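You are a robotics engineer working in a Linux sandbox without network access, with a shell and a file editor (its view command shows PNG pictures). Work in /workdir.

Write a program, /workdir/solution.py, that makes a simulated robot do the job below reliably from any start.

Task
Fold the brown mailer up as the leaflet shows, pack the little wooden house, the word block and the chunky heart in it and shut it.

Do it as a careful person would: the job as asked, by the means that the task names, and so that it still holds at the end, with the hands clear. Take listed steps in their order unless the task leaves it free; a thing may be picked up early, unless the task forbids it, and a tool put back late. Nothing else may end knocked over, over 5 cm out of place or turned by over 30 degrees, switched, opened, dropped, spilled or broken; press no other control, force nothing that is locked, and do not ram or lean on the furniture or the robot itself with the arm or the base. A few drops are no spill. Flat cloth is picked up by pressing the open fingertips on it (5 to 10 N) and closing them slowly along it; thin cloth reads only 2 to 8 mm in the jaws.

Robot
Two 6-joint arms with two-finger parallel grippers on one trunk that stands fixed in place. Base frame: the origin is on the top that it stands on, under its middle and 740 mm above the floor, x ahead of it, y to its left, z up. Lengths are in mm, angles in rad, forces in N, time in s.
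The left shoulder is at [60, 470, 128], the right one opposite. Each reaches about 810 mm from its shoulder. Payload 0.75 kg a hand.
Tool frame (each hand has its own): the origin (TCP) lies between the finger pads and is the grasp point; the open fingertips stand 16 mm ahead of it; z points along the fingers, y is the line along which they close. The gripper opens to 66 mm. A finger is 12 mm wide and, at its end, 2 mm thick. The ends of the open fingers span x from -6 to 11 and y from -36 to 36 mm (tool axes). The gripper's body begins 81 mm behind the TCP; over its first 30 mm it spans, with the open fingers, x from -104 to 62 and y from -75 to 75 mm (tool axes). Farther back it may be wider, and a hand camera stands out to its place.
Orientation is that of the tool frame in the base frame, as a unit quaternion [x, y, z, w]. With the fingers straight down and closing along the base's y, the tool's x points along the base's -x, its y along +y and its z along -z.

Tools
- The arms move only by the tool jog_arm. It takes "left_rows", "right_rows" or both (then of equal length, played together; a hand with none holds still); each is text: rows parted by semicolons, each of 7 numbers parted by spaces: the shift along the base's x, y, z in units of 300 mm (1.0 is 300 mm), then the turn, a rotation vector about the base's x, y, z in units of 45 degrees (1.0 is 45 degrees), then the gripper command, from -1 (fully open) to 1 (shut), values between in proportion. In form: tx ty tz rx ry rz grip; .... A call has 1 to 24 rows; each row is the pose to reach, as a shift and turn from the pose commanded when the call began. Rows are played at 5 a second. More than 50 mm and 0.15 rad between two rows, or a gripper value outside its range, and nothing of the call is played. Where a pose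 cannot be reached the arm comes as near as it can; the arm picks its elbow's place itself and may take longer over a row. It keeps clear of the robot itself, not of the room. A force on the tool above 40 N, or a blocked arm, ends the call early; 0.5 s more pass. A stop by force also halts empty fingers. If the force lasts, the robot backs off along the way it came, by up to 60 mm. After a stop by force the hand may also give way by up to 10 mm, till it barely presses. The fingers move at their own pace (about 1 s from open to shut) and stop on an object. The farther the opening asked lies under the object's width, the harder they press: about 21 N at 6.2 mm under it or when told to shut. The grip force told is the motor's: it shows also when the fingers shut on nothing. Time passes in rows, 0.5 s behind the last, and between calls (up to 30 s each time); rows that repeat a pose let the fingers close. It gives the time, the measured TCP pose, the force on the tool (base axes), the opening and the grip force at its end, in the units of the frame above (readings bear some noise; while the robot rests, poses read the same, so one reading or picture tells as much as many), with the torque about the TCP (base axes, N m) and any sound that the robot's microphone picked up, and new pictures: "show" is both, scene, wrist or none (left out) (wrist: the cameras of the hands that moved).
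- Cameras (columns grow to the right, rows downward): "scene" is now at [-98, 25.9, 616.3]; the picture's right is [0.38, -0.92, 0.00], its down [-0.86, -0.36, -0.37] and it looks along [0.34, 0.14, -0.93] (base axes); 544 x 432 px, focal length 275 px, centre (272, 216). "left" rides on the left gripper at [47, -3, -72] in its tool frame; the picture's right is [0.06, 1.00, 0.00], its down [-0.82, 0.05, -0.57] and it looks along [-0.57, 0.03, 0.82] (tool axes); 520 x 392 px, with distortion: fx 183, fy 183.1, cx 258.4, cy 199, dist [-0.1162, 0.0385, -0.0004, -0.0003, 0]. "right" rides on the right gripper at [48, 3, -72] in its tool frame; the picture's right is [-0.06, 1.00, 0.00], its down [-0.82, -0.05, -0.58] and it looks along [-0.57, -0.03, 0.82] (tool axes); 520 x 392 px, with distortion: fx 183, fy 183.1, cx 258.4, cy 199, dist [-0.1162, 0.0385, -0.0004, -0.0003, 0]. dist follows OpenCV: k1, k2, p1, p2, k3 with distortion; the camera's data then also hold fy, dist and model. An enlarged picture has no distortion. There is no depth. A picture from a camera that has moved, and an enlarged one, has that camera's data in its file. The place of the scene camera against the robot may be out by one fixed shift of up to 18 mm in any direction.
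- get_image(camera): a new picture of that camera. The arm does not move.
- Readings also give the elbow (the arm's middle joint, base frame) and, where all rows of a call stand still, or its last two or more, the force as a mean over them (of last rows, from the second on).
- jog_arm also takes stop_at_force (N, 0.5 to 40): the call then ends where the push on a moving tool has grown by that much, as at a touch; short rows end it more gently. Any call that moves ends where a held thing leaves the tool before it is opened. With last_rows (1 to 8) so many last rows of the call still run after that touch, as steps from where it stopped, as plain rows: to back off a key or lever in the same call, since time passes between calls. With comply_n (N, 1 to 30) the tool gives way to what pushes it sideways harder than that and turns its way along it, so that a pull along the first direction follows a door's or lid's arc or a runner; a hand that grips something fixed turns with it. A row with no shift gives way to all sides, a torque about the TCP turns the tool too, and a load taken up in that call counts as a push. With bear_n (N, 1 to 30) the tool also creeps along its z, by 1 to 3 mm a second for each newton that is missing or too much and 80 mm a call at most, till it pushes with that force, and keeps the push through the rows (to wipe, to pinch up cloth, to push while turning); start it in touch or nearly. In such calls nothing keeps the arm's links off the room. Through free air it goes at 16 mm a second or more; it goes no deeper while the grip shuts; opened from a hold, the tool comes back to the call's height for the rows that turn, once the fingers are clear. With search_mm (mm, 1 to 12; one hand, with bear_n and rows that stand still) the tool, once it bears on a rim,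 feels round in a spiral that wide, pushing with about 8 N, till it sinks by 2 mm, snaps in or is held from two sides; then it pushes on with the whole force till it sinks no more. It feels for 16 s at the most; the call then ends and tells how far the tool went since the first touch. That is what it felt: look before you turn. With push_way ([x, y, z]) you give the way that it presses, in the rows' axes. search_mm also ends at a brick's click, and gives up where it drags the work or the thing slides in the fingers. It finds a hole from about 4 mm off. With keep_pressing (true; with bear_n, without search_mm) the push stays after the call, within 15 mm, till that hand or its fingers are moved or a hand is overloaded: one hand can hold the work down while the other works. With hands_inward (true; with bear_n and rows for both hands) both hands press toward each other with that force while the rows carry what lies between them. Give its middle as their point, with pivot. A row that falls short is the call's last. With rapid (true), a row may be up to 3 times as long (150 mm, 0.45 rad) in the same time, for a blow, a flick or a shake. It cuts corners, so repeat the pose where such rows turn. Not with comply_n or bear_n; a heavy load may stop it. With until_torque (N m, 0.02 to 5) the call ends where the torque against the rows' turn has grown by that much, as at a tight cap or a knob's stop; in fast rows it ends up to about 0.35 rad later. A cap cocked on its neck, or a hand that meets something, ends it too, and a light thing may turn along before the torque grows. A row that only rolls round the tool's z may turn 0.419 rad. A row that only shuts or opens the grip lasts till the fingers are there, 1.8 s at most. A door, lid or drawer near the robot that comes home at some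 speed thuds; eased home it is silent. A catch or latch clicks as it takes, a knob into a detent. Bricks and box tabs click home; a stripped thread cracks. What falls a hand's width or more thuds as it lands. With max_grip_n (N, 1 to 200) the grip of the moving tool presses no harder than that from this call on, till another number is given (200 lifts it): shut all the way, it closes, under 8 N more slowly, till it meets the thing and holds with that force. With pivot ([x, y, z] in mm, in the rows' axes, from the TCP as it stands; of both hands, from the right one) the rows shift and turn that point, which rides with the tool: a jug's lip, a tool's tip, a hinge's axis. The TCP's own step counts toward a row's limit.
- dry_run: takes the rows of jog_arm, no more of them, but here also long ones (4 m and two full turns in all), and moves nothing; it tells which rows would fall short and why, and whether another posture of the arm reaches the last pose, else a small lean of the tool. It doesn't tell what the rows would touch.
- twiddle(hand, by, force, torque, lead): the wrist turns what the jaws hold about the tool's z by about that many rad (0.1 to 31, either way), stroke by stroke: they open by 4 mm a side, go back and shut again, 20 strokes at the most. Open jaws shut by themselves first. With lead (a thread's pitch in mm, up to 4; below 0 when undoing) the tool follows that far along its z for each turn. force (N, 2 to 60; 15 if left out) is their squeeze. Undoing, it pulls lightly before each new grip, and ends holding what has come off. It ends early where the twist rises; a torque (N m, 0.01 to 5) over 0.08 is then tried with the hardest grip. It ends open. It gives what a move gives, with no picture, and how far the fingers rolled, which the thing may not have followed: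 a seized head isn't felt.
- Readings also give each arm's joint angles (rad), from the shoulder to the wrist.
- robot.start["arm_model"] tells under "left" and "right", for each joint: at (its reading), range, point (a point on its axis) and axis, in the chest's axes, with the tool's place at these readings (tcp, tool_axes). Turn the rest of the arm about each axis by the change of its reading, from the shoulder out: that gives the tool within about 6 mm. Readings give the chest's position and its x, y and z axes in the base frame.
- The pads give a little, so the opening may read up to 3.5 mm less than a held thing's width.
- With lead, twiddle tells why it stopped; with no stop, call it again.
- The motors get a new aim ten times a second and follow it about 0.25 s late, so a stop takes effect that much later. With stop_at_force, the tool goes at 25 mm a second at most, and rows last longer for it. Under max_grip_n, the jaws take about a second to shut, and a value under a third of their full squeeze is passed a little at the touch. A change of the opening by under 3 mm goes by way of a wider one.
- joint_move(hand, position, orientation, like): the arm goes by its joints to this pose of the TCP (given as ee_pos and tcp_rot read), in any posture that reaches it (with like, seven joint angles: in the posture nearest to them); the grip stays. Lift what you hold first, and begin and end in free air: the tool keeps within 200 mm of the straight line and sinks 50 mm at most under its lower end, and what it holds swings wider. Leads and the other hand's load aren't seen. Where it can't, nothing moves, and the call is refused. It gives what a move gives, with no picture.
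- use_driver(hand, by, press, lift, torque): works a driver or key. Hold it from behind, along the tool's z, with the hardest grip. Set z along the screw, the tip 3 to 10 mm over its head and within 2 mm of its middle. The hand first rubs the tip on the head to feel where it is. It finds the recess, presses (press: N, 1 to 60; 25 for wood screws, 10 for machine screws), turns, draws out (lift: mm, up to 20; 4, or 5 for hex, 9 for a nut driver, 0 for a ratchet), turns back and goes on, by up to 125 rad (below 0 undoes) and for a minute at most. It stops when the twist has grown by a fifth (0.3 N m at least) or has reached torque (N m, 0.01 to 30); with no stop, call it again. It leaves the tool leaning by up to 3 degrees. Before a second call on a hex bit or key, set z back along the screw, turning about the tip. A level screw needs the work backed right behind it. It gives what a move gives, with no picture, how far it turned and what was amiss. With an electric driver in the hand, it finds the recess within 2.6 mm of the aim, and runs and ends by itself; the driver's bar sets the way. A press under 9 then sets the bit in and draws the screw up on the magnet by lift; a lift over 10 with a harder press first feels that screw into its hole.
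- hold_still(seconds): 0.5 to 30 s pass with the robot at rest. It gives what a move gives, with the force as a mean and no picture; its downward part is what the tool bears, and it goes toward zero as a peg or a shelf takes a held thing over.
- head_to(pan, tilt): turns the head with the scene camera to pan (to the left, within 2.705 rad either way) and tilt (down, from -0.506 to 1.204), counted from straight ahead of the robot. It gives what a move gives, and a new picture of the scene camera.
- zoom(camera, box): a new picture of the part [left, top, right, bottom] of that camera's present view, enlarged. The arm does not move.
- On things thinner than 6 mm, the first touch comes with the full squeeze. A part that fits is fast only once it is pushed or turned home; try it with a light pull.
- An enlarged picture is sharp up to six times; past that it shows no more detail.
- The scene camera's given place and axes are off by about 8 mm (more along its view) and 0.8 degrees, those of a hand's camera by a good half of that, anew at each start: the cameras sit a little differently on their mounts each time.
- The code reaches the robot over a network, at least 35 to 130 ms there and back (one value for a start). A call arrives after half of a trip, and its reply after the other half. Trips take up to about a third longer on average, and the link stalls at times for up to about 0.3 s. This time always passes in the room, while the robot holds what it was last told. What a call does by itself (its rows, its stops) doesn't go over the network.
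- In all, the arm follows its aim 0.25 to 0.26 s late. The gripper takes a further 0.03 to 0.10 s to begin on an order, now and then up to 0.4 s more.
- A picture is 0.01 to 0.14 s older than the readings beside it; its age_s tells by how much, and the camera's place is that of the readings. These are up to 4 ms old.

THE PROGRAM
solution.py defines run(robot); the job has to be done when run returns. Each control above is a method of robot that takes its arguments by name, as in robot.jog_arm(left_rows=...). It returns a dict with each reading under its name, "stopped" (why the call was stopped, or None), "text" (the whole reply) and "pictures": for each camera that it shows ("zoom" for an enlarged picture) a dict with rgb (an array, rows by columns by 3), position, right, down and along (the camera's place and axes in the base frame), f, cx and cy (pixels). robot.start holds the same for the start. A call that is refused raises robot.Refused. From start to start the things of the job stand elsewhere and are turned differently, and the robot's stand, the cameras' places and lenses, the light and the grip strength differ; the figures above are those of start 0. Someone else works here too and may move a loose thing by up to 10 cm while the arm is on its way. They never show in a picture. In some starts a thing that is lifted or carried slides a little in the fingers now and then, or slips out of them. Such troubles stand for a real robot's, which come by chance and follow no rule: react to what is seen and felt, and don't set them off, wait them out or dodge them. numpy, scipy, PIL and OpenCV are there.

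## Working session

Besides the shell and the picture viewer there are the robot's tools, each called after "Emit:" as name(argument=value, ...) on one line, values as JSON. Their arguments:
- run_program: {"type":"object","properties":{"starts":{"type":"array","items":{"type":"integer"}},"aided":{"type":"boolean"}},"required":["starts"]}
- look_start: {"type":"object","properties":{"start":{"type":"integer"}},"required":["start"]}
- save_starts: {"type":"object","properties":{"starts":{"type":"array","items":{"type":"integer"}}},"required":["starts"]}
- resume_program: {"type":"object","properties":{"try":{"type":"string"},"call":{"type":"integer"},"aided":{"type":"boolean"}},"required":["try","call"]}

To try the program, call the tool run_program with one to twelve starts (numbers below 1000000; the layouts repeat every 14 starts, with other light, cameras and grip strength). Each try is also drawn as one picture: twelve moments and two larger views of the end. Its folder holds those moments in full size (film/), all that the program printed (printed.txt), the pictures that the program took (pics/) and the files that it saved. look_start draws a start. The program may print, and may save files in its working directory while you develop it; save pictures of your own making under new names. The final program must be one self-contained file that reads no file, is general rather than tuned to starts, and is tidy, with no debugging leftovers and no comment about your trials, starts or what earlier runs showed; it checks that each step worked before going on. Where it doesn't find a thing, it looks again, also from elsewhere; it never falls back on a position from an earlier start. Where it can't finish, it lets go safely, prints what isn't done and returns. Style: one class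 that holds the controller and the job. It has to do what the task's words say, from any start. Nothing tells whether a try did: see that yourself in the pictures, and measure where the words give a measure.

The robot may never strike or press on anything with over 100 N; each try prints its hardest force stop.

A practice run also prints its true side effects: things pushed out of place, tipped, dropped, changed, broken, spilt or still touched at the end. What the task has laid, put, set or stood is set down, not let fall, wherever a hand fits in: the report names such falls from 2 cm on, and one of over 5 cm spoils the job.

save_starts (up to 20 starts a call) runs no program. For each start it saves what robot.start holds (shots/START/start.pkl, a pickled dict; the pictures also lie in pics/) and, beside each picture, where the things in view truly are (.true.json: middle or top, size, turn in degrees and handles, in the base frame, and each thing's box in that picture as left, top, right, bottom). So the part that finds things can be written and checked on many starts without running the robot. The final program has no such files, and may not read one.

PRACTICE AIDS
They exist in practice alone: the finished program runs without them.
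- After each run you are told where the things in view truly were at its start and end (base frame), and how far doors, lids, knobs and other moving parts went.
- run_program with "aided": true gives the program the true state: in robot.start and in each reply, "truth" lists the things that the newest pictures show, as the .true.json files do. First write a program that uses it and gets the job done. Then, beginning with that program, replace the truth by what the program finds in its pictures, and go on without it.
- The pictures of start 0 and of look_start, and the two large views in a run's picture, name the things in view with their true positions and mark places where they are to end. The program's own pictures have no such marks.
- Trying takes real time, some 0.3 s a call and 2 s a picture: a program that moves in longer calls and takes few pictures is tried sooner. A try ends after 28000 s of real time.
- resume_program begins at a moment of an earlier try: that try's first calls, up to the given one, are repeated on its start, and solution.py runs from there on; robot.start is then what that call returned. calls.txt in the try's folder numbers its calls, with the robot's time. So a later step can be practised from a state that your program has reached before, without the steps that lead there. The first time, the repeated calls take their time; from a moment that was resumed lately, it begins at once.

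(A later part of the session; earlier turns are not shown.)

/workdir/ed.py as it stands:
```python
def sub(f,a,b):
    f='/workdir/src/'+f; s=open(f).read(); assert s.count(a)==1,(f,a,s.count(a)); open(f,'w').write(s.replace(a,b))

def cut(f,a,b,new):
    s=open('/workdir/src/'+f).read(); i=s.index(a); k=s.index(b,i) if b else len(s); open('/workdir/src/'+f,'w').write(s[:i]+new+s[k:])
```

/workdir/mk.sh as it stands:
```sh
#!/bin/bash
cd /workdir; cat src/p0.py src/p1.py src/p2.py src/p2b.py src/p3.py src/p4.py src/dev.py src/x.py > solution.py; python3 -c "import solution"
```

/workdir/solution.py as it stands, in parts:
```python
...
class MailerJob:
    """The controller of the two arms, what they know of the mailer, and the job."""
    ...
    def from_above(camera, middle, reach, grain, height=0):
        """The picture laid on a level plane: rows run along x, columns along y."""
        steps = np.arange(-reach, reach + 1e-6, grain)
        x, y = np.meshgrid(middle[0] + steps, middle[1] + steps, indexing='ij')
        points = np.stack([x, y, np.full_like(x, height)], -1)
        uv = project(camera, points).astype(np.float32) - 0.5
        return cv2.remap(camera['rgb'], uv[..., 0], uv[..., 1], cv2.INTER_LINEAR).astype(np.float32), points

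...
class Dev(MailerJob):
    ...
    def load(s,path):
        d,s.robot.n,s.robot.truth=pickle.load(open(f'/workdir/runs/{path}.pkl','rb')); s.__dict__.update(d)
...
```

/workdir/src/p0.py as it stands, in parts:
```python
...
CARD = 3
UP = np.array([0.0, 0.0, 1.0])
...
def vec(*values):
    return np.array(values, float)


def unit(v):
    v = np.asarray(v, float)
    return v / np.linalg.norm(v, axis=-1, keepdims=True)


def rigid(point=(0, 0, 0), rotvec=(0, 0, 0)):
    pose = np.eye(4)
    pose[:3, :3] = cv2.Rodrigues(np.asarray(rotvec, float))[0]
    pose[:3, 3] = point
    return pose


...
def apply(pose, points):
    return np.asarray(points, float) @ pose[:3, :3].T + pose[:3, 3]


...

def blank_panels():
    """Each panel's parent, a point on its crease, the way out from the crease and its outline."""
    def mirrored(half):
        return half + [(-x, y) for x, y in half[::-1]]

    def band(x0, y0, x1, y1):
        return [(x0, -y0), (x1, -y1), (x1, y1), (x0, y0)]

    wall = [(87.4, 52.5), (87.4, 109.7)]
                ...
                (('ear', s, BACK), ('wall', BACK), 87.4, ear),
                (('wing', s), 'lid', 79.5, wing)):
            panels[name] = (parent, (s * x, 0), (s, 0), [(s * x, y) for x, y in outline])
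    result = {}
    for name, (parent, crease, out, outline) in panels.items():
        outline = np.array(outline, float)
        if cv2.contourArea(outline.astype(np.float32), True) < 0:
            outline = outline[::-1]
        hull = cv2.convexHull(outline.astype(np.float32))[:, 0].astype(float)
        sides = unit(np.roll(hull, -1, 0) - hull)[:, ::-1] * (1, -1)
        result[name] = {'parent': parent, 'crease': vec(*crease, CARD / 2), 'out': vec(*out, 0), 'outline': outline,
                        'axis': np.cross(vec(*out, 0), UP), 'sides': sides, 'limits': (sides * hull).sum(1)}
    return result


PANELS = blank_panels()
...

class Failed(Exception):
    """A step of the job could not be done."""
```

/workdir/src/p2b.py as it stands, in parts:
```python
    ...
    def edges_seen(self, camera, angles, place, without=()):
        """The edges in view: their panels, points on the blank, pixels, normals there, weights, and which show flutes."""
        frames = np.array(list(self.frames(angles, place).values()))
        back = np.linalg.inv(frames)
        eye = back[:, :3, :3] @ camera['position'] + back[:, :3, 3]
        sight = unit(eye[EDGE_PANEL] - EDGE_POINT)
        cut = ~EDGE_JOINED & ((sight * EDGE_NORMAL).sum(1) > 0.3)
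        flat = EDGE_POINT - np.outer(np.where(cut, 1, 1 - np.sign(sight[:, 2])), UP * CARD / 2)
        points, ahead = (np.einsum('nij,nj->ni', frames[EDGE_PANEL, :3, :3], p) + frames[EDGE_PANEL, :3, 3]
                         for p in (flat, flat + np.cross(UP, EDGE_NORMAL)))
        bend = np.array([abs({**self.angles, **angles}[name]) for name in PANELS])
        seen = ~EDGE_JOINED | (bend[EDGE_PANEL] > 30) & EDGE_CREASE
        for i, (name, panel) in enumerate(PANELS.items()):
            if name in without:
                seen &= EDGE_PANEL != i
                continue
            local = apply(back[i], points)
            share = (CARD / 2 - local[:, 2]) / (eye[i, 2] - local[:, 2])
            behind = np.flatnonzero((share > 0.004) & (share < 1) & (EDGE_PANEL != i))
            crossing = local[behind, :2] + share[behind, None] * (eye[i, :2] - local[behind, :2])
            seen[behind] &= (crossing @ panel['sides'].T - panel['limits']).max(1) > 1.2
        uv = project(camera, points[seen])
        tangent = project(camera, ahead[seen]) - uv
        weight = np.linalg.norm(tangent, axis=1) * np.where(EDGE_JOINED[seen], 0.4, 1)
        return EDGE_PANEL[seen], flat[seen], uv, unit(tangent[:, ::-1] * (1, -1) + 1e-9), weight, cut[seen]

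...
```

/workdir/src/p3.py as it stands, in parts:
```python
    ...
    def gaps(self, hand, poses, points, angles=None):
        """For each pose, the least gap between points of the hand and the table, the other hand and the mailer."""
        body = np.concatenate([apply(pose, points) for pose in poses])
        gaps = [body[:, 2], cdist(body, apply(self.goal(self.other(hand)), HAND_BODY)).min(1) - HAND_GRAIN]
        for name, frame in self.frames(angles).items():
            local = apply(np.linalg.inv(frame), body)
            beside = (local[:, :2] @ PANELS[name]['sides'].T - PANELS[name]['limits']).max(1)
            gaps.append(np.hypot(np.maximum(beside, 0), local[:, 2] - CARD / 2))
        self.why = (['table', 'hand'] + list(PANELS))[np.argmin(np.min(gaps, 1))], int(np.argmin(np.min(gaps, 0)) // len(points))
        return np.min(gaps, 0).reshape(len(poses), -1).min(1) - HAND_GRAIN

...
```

View /workdir/v/a.png

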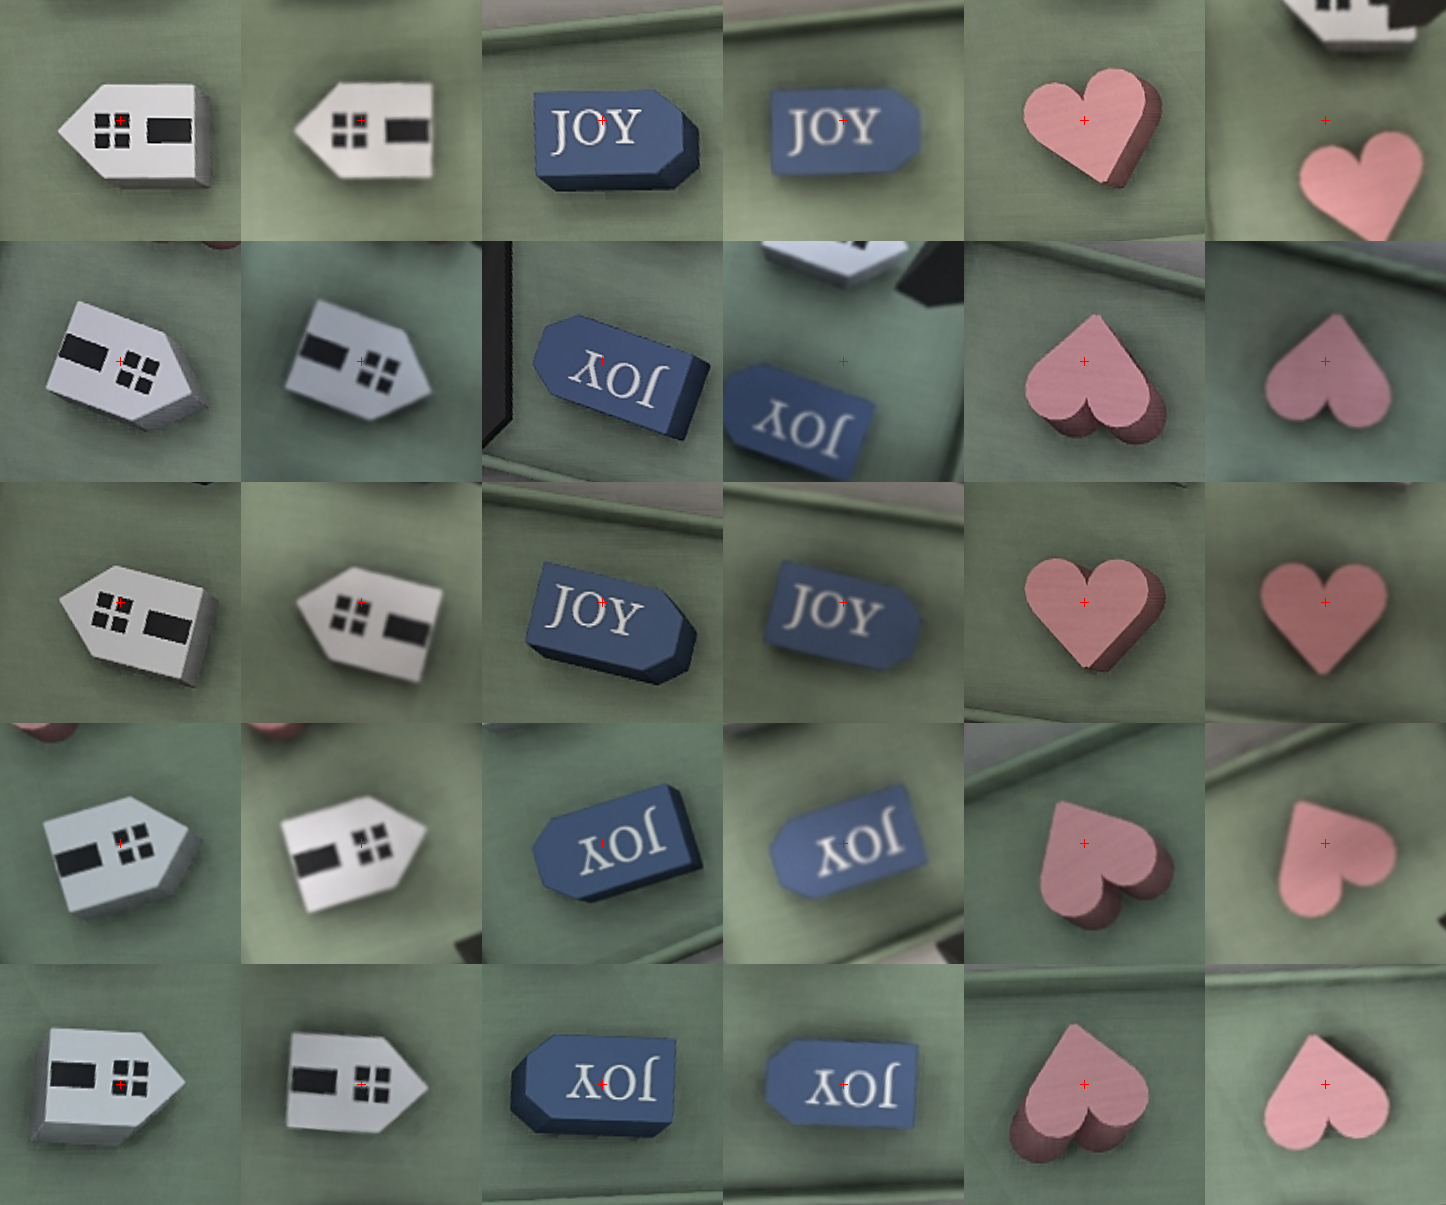

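```bash
cd /workdir && cat > e_.py <<'E'
from ed import sub,cut
sub('p0.py','''def blank_panels():''','''def convex(points):
    """The convex figure round some points: the outward normals of its sides and how far out these lie."""
    hull = cv2.convexHull(np.float32(points))[:, 0].astype(float)
    normals = unit(np.roll(hull, -1, 0) - hull)[:, ::-1] * (1, -1)
    return normals, (normals * hull).sum(1)


def outside(figure, points):
    """How far points lie outside a convex figure, seen from above."""
    return (points[..., :2] @ figure[0].T - figure[1]).max(-1)


def mirrored(half):
    return half + [(-x, y) for x, y in half[::-1]]


def blank_panels():''')
sub('p0.py','''    def mirrored(half):
        return half + [(-x, y) for x, y in half[::-1]]

    def band''','''    def band''')
sub('p0.py','''        hull = cv2.convexHull(outline.astype(np.float32))[:, 0].astype(float)
        sides = unit(np.roll(hull, -1, 0) - hull)[:, ::-1] * (1, -1)
''','')
sub('p0.py',"""'sides': sides, 'limits': (sides * hull).sum(1)}""","""'figure': convex(outline)}""")
sub('p2b.py',"(crossing @ panel['sides'].T - panel['limits']).max(1) > 1.2","outside(panel['figure'], crossing) > 1.2")
sub('p3.py',"(local[:, :2] @ PANELS[name]['sides'].T - PANELS[name]['limits']).max(1)","outside(PANELS[name]['figure'], local)")
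sub('p0.py','''

class Failed''','''
# The things to pack, seen from above and gripped along x: the outline, dark marks, the mix of red, green
# and blue in which each stands out, and its place in the mailer.
THING_HEIGHT = 16
THINGS = {
    'chunky heart': {
        'outline': np.array(mirrored([(13.5, 0), (20, 4.6), (22.5, 12.3), (19, 21.3), (10, 25), (1, 21.5), (-22.5, 0.5)])
                            [:7] + [(1, -21.5), (10, -25), (19, -21.3), (22.5, -12.3), (20, -4.6)]),
        'marks': [], 'colour': vec(1, -1.7, 0.7), 'slot': vec(2, -12)},
    'little wooden house': {
        'outline': np.array(mirrored([(19, -28), (19, 9.5), (0.5, 28)])),
        'marks': [mirrored([(5, -26.5), (5, -9)]), mirrored([(6, 1), (6, 13)])], 'colour': vec(0.2, -0.4, 0.8), 'slot': vec(-47, 13)},
    'word block': {
        'outline': np.array(mirrored([(17, -30), (17, 18), (8.5, 30)])),
        'marks': [], 'colour': vec(-0.7, 0, 0.7), 'slot': vec(49, 13)}}
TRAY_FLOOR = 5


class Failed''')
sub('p0.py','''np.array(mirrored([(13.5, 0), (20, 4.6), (22.5, 12.3), (19, 21.3), (10, 25), (1, 21.5), (-22.5, 0.5)])
                            [:7] + [(1, -21.5), (10, -25), (19, -21.3), (22.5, -12.3), (20, -4.6)]),''',
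'''np.array(mirrored([(0.5, -22.5), (21.5, 1), (25, 10), (21.3, 19), (12.3, 22.5), (4.6, 20), (0.5, 14)]))[:, ::-1],''')
E
python3 e_.py; cat > src/p2c.py <<'E'

    # The table and the things on it

    def survey(self, camera):
        """Finds the tray and the floor beyond the table. The leaflet stands behind the flat blank."""
        grain = 4
        rgb, points = self.from_above(camera, (150, 0), 560, grain)
        flat = apply(np.linalg.inv(self.place), points)
        beside = np.min([outside(panel['figure'], flat) for panel in PANELS.values()], 0)
        lit = (rgb.sum(2) > 120) & (beside > 8)
        colour = np.log(cv2.GaussianBlur(rgb, (3, 3), 0) + 5)
        colour -= np.median(colour[lit & (beside < 40)], 0)
        figures = []
        for mix, least, area in (((-0.6, 1, -0.4), 0.07, 12000), ((1, 0, -1), 0.2, 40000)):
            mask = cv2.morphologyEx((lit & (colour @ mix > least)).astype(np.uint8), cv2.MORPH_OPEN, np.ones((3, 3)))
            _, labels, stats, _ = cv2.connectedComponentsWithStats(mask)
            large = np.flatnonzero(stats[1:, cv2.CC_STAT_AREA] * grain ** 2 > area) + 1
            figures.append(points[np.isin(labels, large)][:, :2])
        green, floor = figures
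        if not len(green):
            raise Failed('the tray was not found')
        self.tray_middle = vec(*green.mean(0), 0)
        self.tray = convex(cv2.boxPoints(cv2.minAreaRect(np.float32(green))))
        self.void = convex(floor if len(floor) else [(2000, 0), (2100, 0), (2100, 100)])
        self.leaflet = convex(apply(self.place, [(x, y, 0) for x in (-260, 260) for y in (280, 500)])[:, :2])

    def ground(self, point):
        """The height of what a thing rests on at this point."""
        if outside(PANELS['floor']['figure'], apply(np.linalg.inv(self.place), point)) < 0:
            return CARD
        return TRAY_FLOOR if outside(self.tray, point) < 0 else 0

    def match_thing(self, camera, name, middle, reach, grain, yaws):
        """How well a thing's shape fits a picture at best, and the pose of its top there."""
        thing, half = THINGS[name], round(44 / grain)
        rgb, points = self.from_above(camera, middle, reach + half * grain, grain, self.ground(middle) + THING_HEIGHT)
        image = (np.log(rgb + 20) @ thing['colour']).astype(np.float32)
        image -= image.mean()
        ring = cv2.getStructuringElement(cv2.MORPH_ELLIPSE, (2 * round(6 / grain) + 1,) * 2)
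        best = (-1, None)
        for yaw in yaws:
            shape = np.zeros((2 * half + 1,) * 2, np.uint8)
            for i, outline in enumerate([thing['outline'], *thing['marks']]):
                corners = (outline @ rigid(rotvec=UP * yaw)[:2, :2].T / grain + half)[:, ::-1]
                cv2.fillPoly(shape, [(corners * 16).round().astype(np.int32)], 0 if i else 255, cv2.LINE_AA, 4)
            near = cv2.dilate((shape > 0).astype(np.float32), ring)
            near /= near.sum()
            pattern = shape - (shape * near).sum()
            pattern = (pattern * near / np.sqrt((pattern ** 2 * near).sum())).astype(np.float32)
            fit, mean, square = (cv2.matchTemplate(*pair, cv2.TM_CCORR) for pair in ((image, pattern), (image, near), (image ** 2, near)))
            _, score, _, (column, row) = cv2.minMaxLoc(fit / np.sqrt(square - mean ** 2 + 0.05 ** 2))
            if score > best[0]:
                best = (score, rigid(points[row + half, column + half], UP * yaw))
        return best

    def locate(self, camera, name, middle, reach):
        """The pose of a thing's top within reach of a point, or None if the picture does not show it."""
        _, pose = self.match_thing(camera, name, middle, reach, 2, np.radians(np.arange(0, 360, 10)))
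        yaws = math.atan2(pose[1, 0], pose[0, 0]) + np.radians(np.arange(-10, 11, 2))
        score, pose = self.match_thing(camera, name, pose[:3, 3], 6, 0.6, yaws)
        self.score = score
        return pose if score > 0.6 else None
E
sed -i 's#src/p2b.py#src/p2b.py src/p2c.py#' mk.sh; ./mk.sh; cat > t.py <<'E'
import pickle,numpy as np,cv2,time
from solution import *
class R: start=pickle.load(open('shots/2/start.pkl','rb'))
j=MailerJob(R); tiles=[]
for i in (0,1,3,4,6,7,10,12):
    cams,th,th2,place,g,tray=pickle.load(open(f'runs/054_start{i}/things.pkl','rb'))
    j.place=place; j.survey(cams['wide'])
    rgb,pts=j.from_above(cams['wide'],(150,0),560,3); im=rgb.astype(np.uint8)
    for f,c in ((j.tray,(255,0,0)),(j.void,(0,0,255)),(j.leaflet,(255,0,255))): im[np.abs(outside(f,pts))<2]=c
    tiles.append(im[::-1,::-1]); line=f'{i}'
    for k,t in th.items():
        for nm,cam,mid,reach,tt in (('w',cams['wide'],vec(150,0,0),450,t),('z',cams['tray'],j.tray_middle,150,t),('h',cams[k],vec(*t['centre']),110,th2[k])):
            t0=time.time(); p=j.locate(cam,k,mid,reach)
            line+=f" {k[0]}{nm} {j.score:.2f}"+('' if p is None else f" {np.round(p[:2,3]-tt['centre'][:2]).astype(int)}{(np.degrees(math.atan2(p[1,0],p[0,0]))-tt['yaw']+45)%90-45:.0f}")
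        # absent: best false match
        j.locate(cams['wide'],k,vec(150,-np.sign(j.tray_middle[1])*200,0),280); line+=f' FP{j.score:.2f}\n  '
    print(line.rstrip())
cv2.imwrite('v/a.png',np.vstack([np.hstack(tiles[:4]),np.hstack(tiles[4:])])[...,::-1])
E
python3 t.py
```

```text
0 lw 0.78 [-4 -3]0 lz 0.80 [-4 -3]0 lh 0.86 [-4 -1]0 FP0.40
   ww 0.67 [-8 -5]-3 wz 0.68 [-6 -4]1 wh 0.83 [-4 -1]1 FP0.53
   cw 0.83 [-5 -6]2 cz 0.81 [-5 -5]2 ch 0.95 [-29 -17]2 FP0.19
1 lw 0.84 [-4 -2]1 lz 0.83 [-4 -2]-1 lh 0.85 [-5 -2]-1 FP0.40
   ww 0.56 wz 0.58 wh 0.84 [-5 -1]0 FP0.53
   cw 0.79 [-6 -7]3 cz 0.77 [-4 -3]1 ch 0.95 [-4 -1]1 FP0.16
3 lw 0.77 [-2 -2]1 lz 0.78 [-2 -2]1 lh 0.83 [-3 -1]-2 FP0.42
   ww 0.68 [-5 -7]0 wz 0.74 [-4 -4]0 wh 0.81 [-23  21]-3 FP0.62
   cw 0.77 [-6 -5]5 cz 0.76 [-3 -3]3 ch 0.94 [-3 -2]0 FP0.20
4 lw 0.79 [-6 -3]0 lz 0.79 [-6 -3]0 lh 0.84 [-7 -1]-2 FP0.41
   ww 0.71 [-9 -4]-1 wz 0.74 [-9 -3]-1 wh 0.82 [-7 -1]-1 FP0.49
   cw 0.83 [-6 -4]-2 cz 0.81 [-6 -3]0 ch 0.93 [-7  1]-2 FP0.17
6 lw 0.83 [-2  1]0 lz 0.81 [-2  1]0 lh 0.85 [-1  3]0 FP0.44
   ww 0.75 [-2 -4]1 wz 0.77 [-2 -3]1 wh 0.82 [-1  1]1 FP0.51
   cw 0.78 [-5 -3]4 cz 0.77 [-3 -1]4 ch 0.94 [-1  1]2 FP0.19
7 lw 0.84 [-2  0]0 lz 0.82 [-2  0]0 lh 0.85 [-2  1]-0 FP0.38
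   ww 0.71 [-1 -4]-3 wz 0.78 [-1 -4]-3 wh 0.82 [-1 -1]1 FP0.50
   cw 0.80 [-5 -4]0 cz 0.77 [-4 -2]0 ch 0.95 [-2  0]0 FP0.18
10 lw 0.83 [2 2]0 lz 0.80 [2 2]0 lh 0.85 [0 1]0 FP0.42
   ww 0.64 [-1  4]1 wz 0.67 [1 2]1 wh 0.84 [1 1]1 FP0.48
   cw 0.75 [-8  0]-40 cz 0.74 [2 1]0 ch 0.94 [-1  1]0 FP0.17
12 lw 0.80 [0 2]-1 lz 0.79 [0 2]1 lh 0.84 [0 2]1 FP0.40
   ww 0.74 [-1 -2]0 wz 0.80 [ 0 -1]0 wh 0.83 [-1  1]0 FP0.49
   cw 0.80 [-4 -2]3 cz 0.79 [-1  0]-1 ch 0.94 [1 1]-1 FP0.19
```

View /workdir/v/a.png

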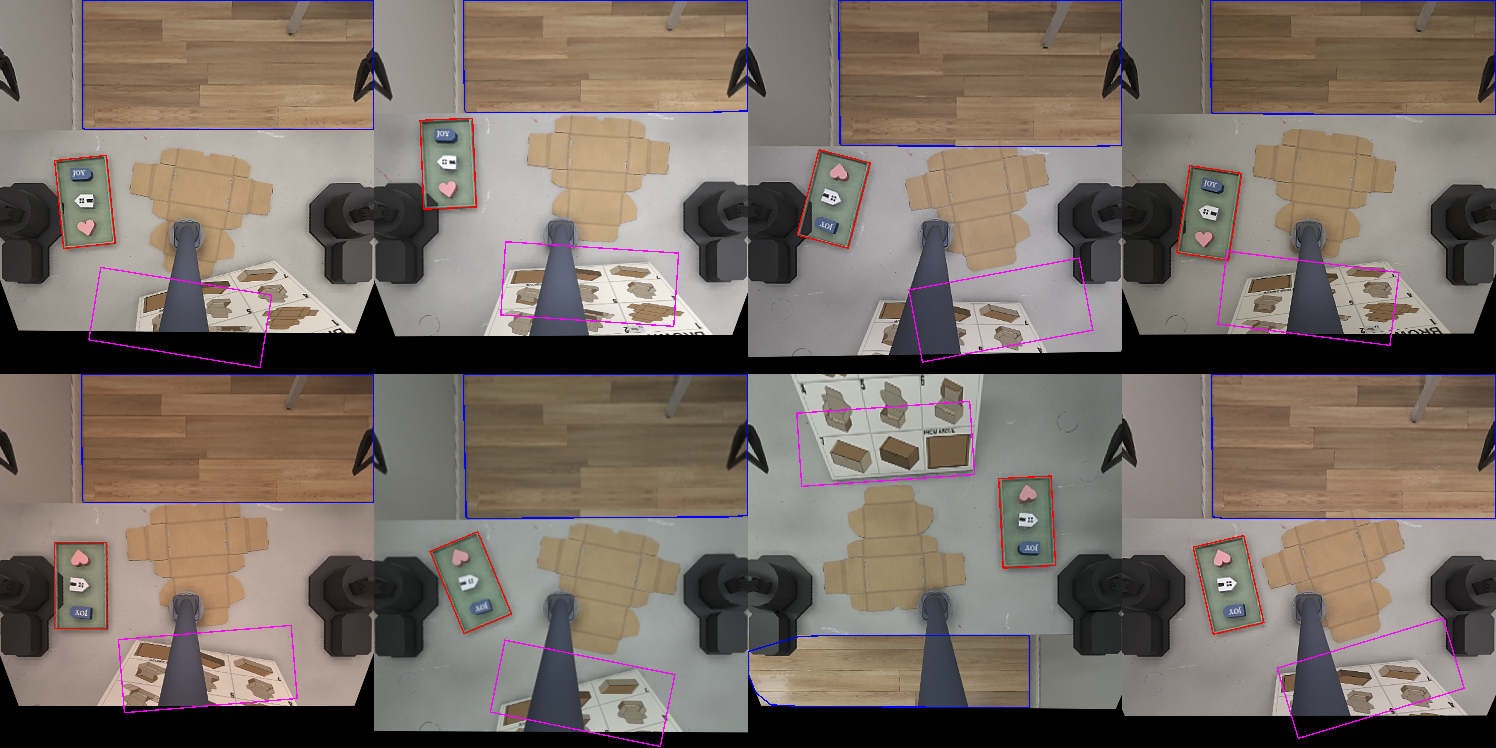

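```bash
cd /workdir && ls && wc -l src/*
```

```text
an.py
an2.py
base.py
cal0.py
e.py
e2.py
e_.py
ed.py
fit0.py
fit_013_start1.pkl
fit_013_start15.pkl
fr0.py
fr1.py
geo.py
kin.py
last.sh
lay.py
mk.sh
mont.py
pics
rect.py
runs
shots
solution.py
src
src_bak_053
start0
t.py
trk.py
v
   71 src/dev.py
  218 src/p0.py
  212 src/p1.py
  173 src/p2.py
  164 src/p2b.py
   62 src/p2c.py
  437 src/p3.py
  114 src/p4.py
   23 src/x.py
 1474 total
```

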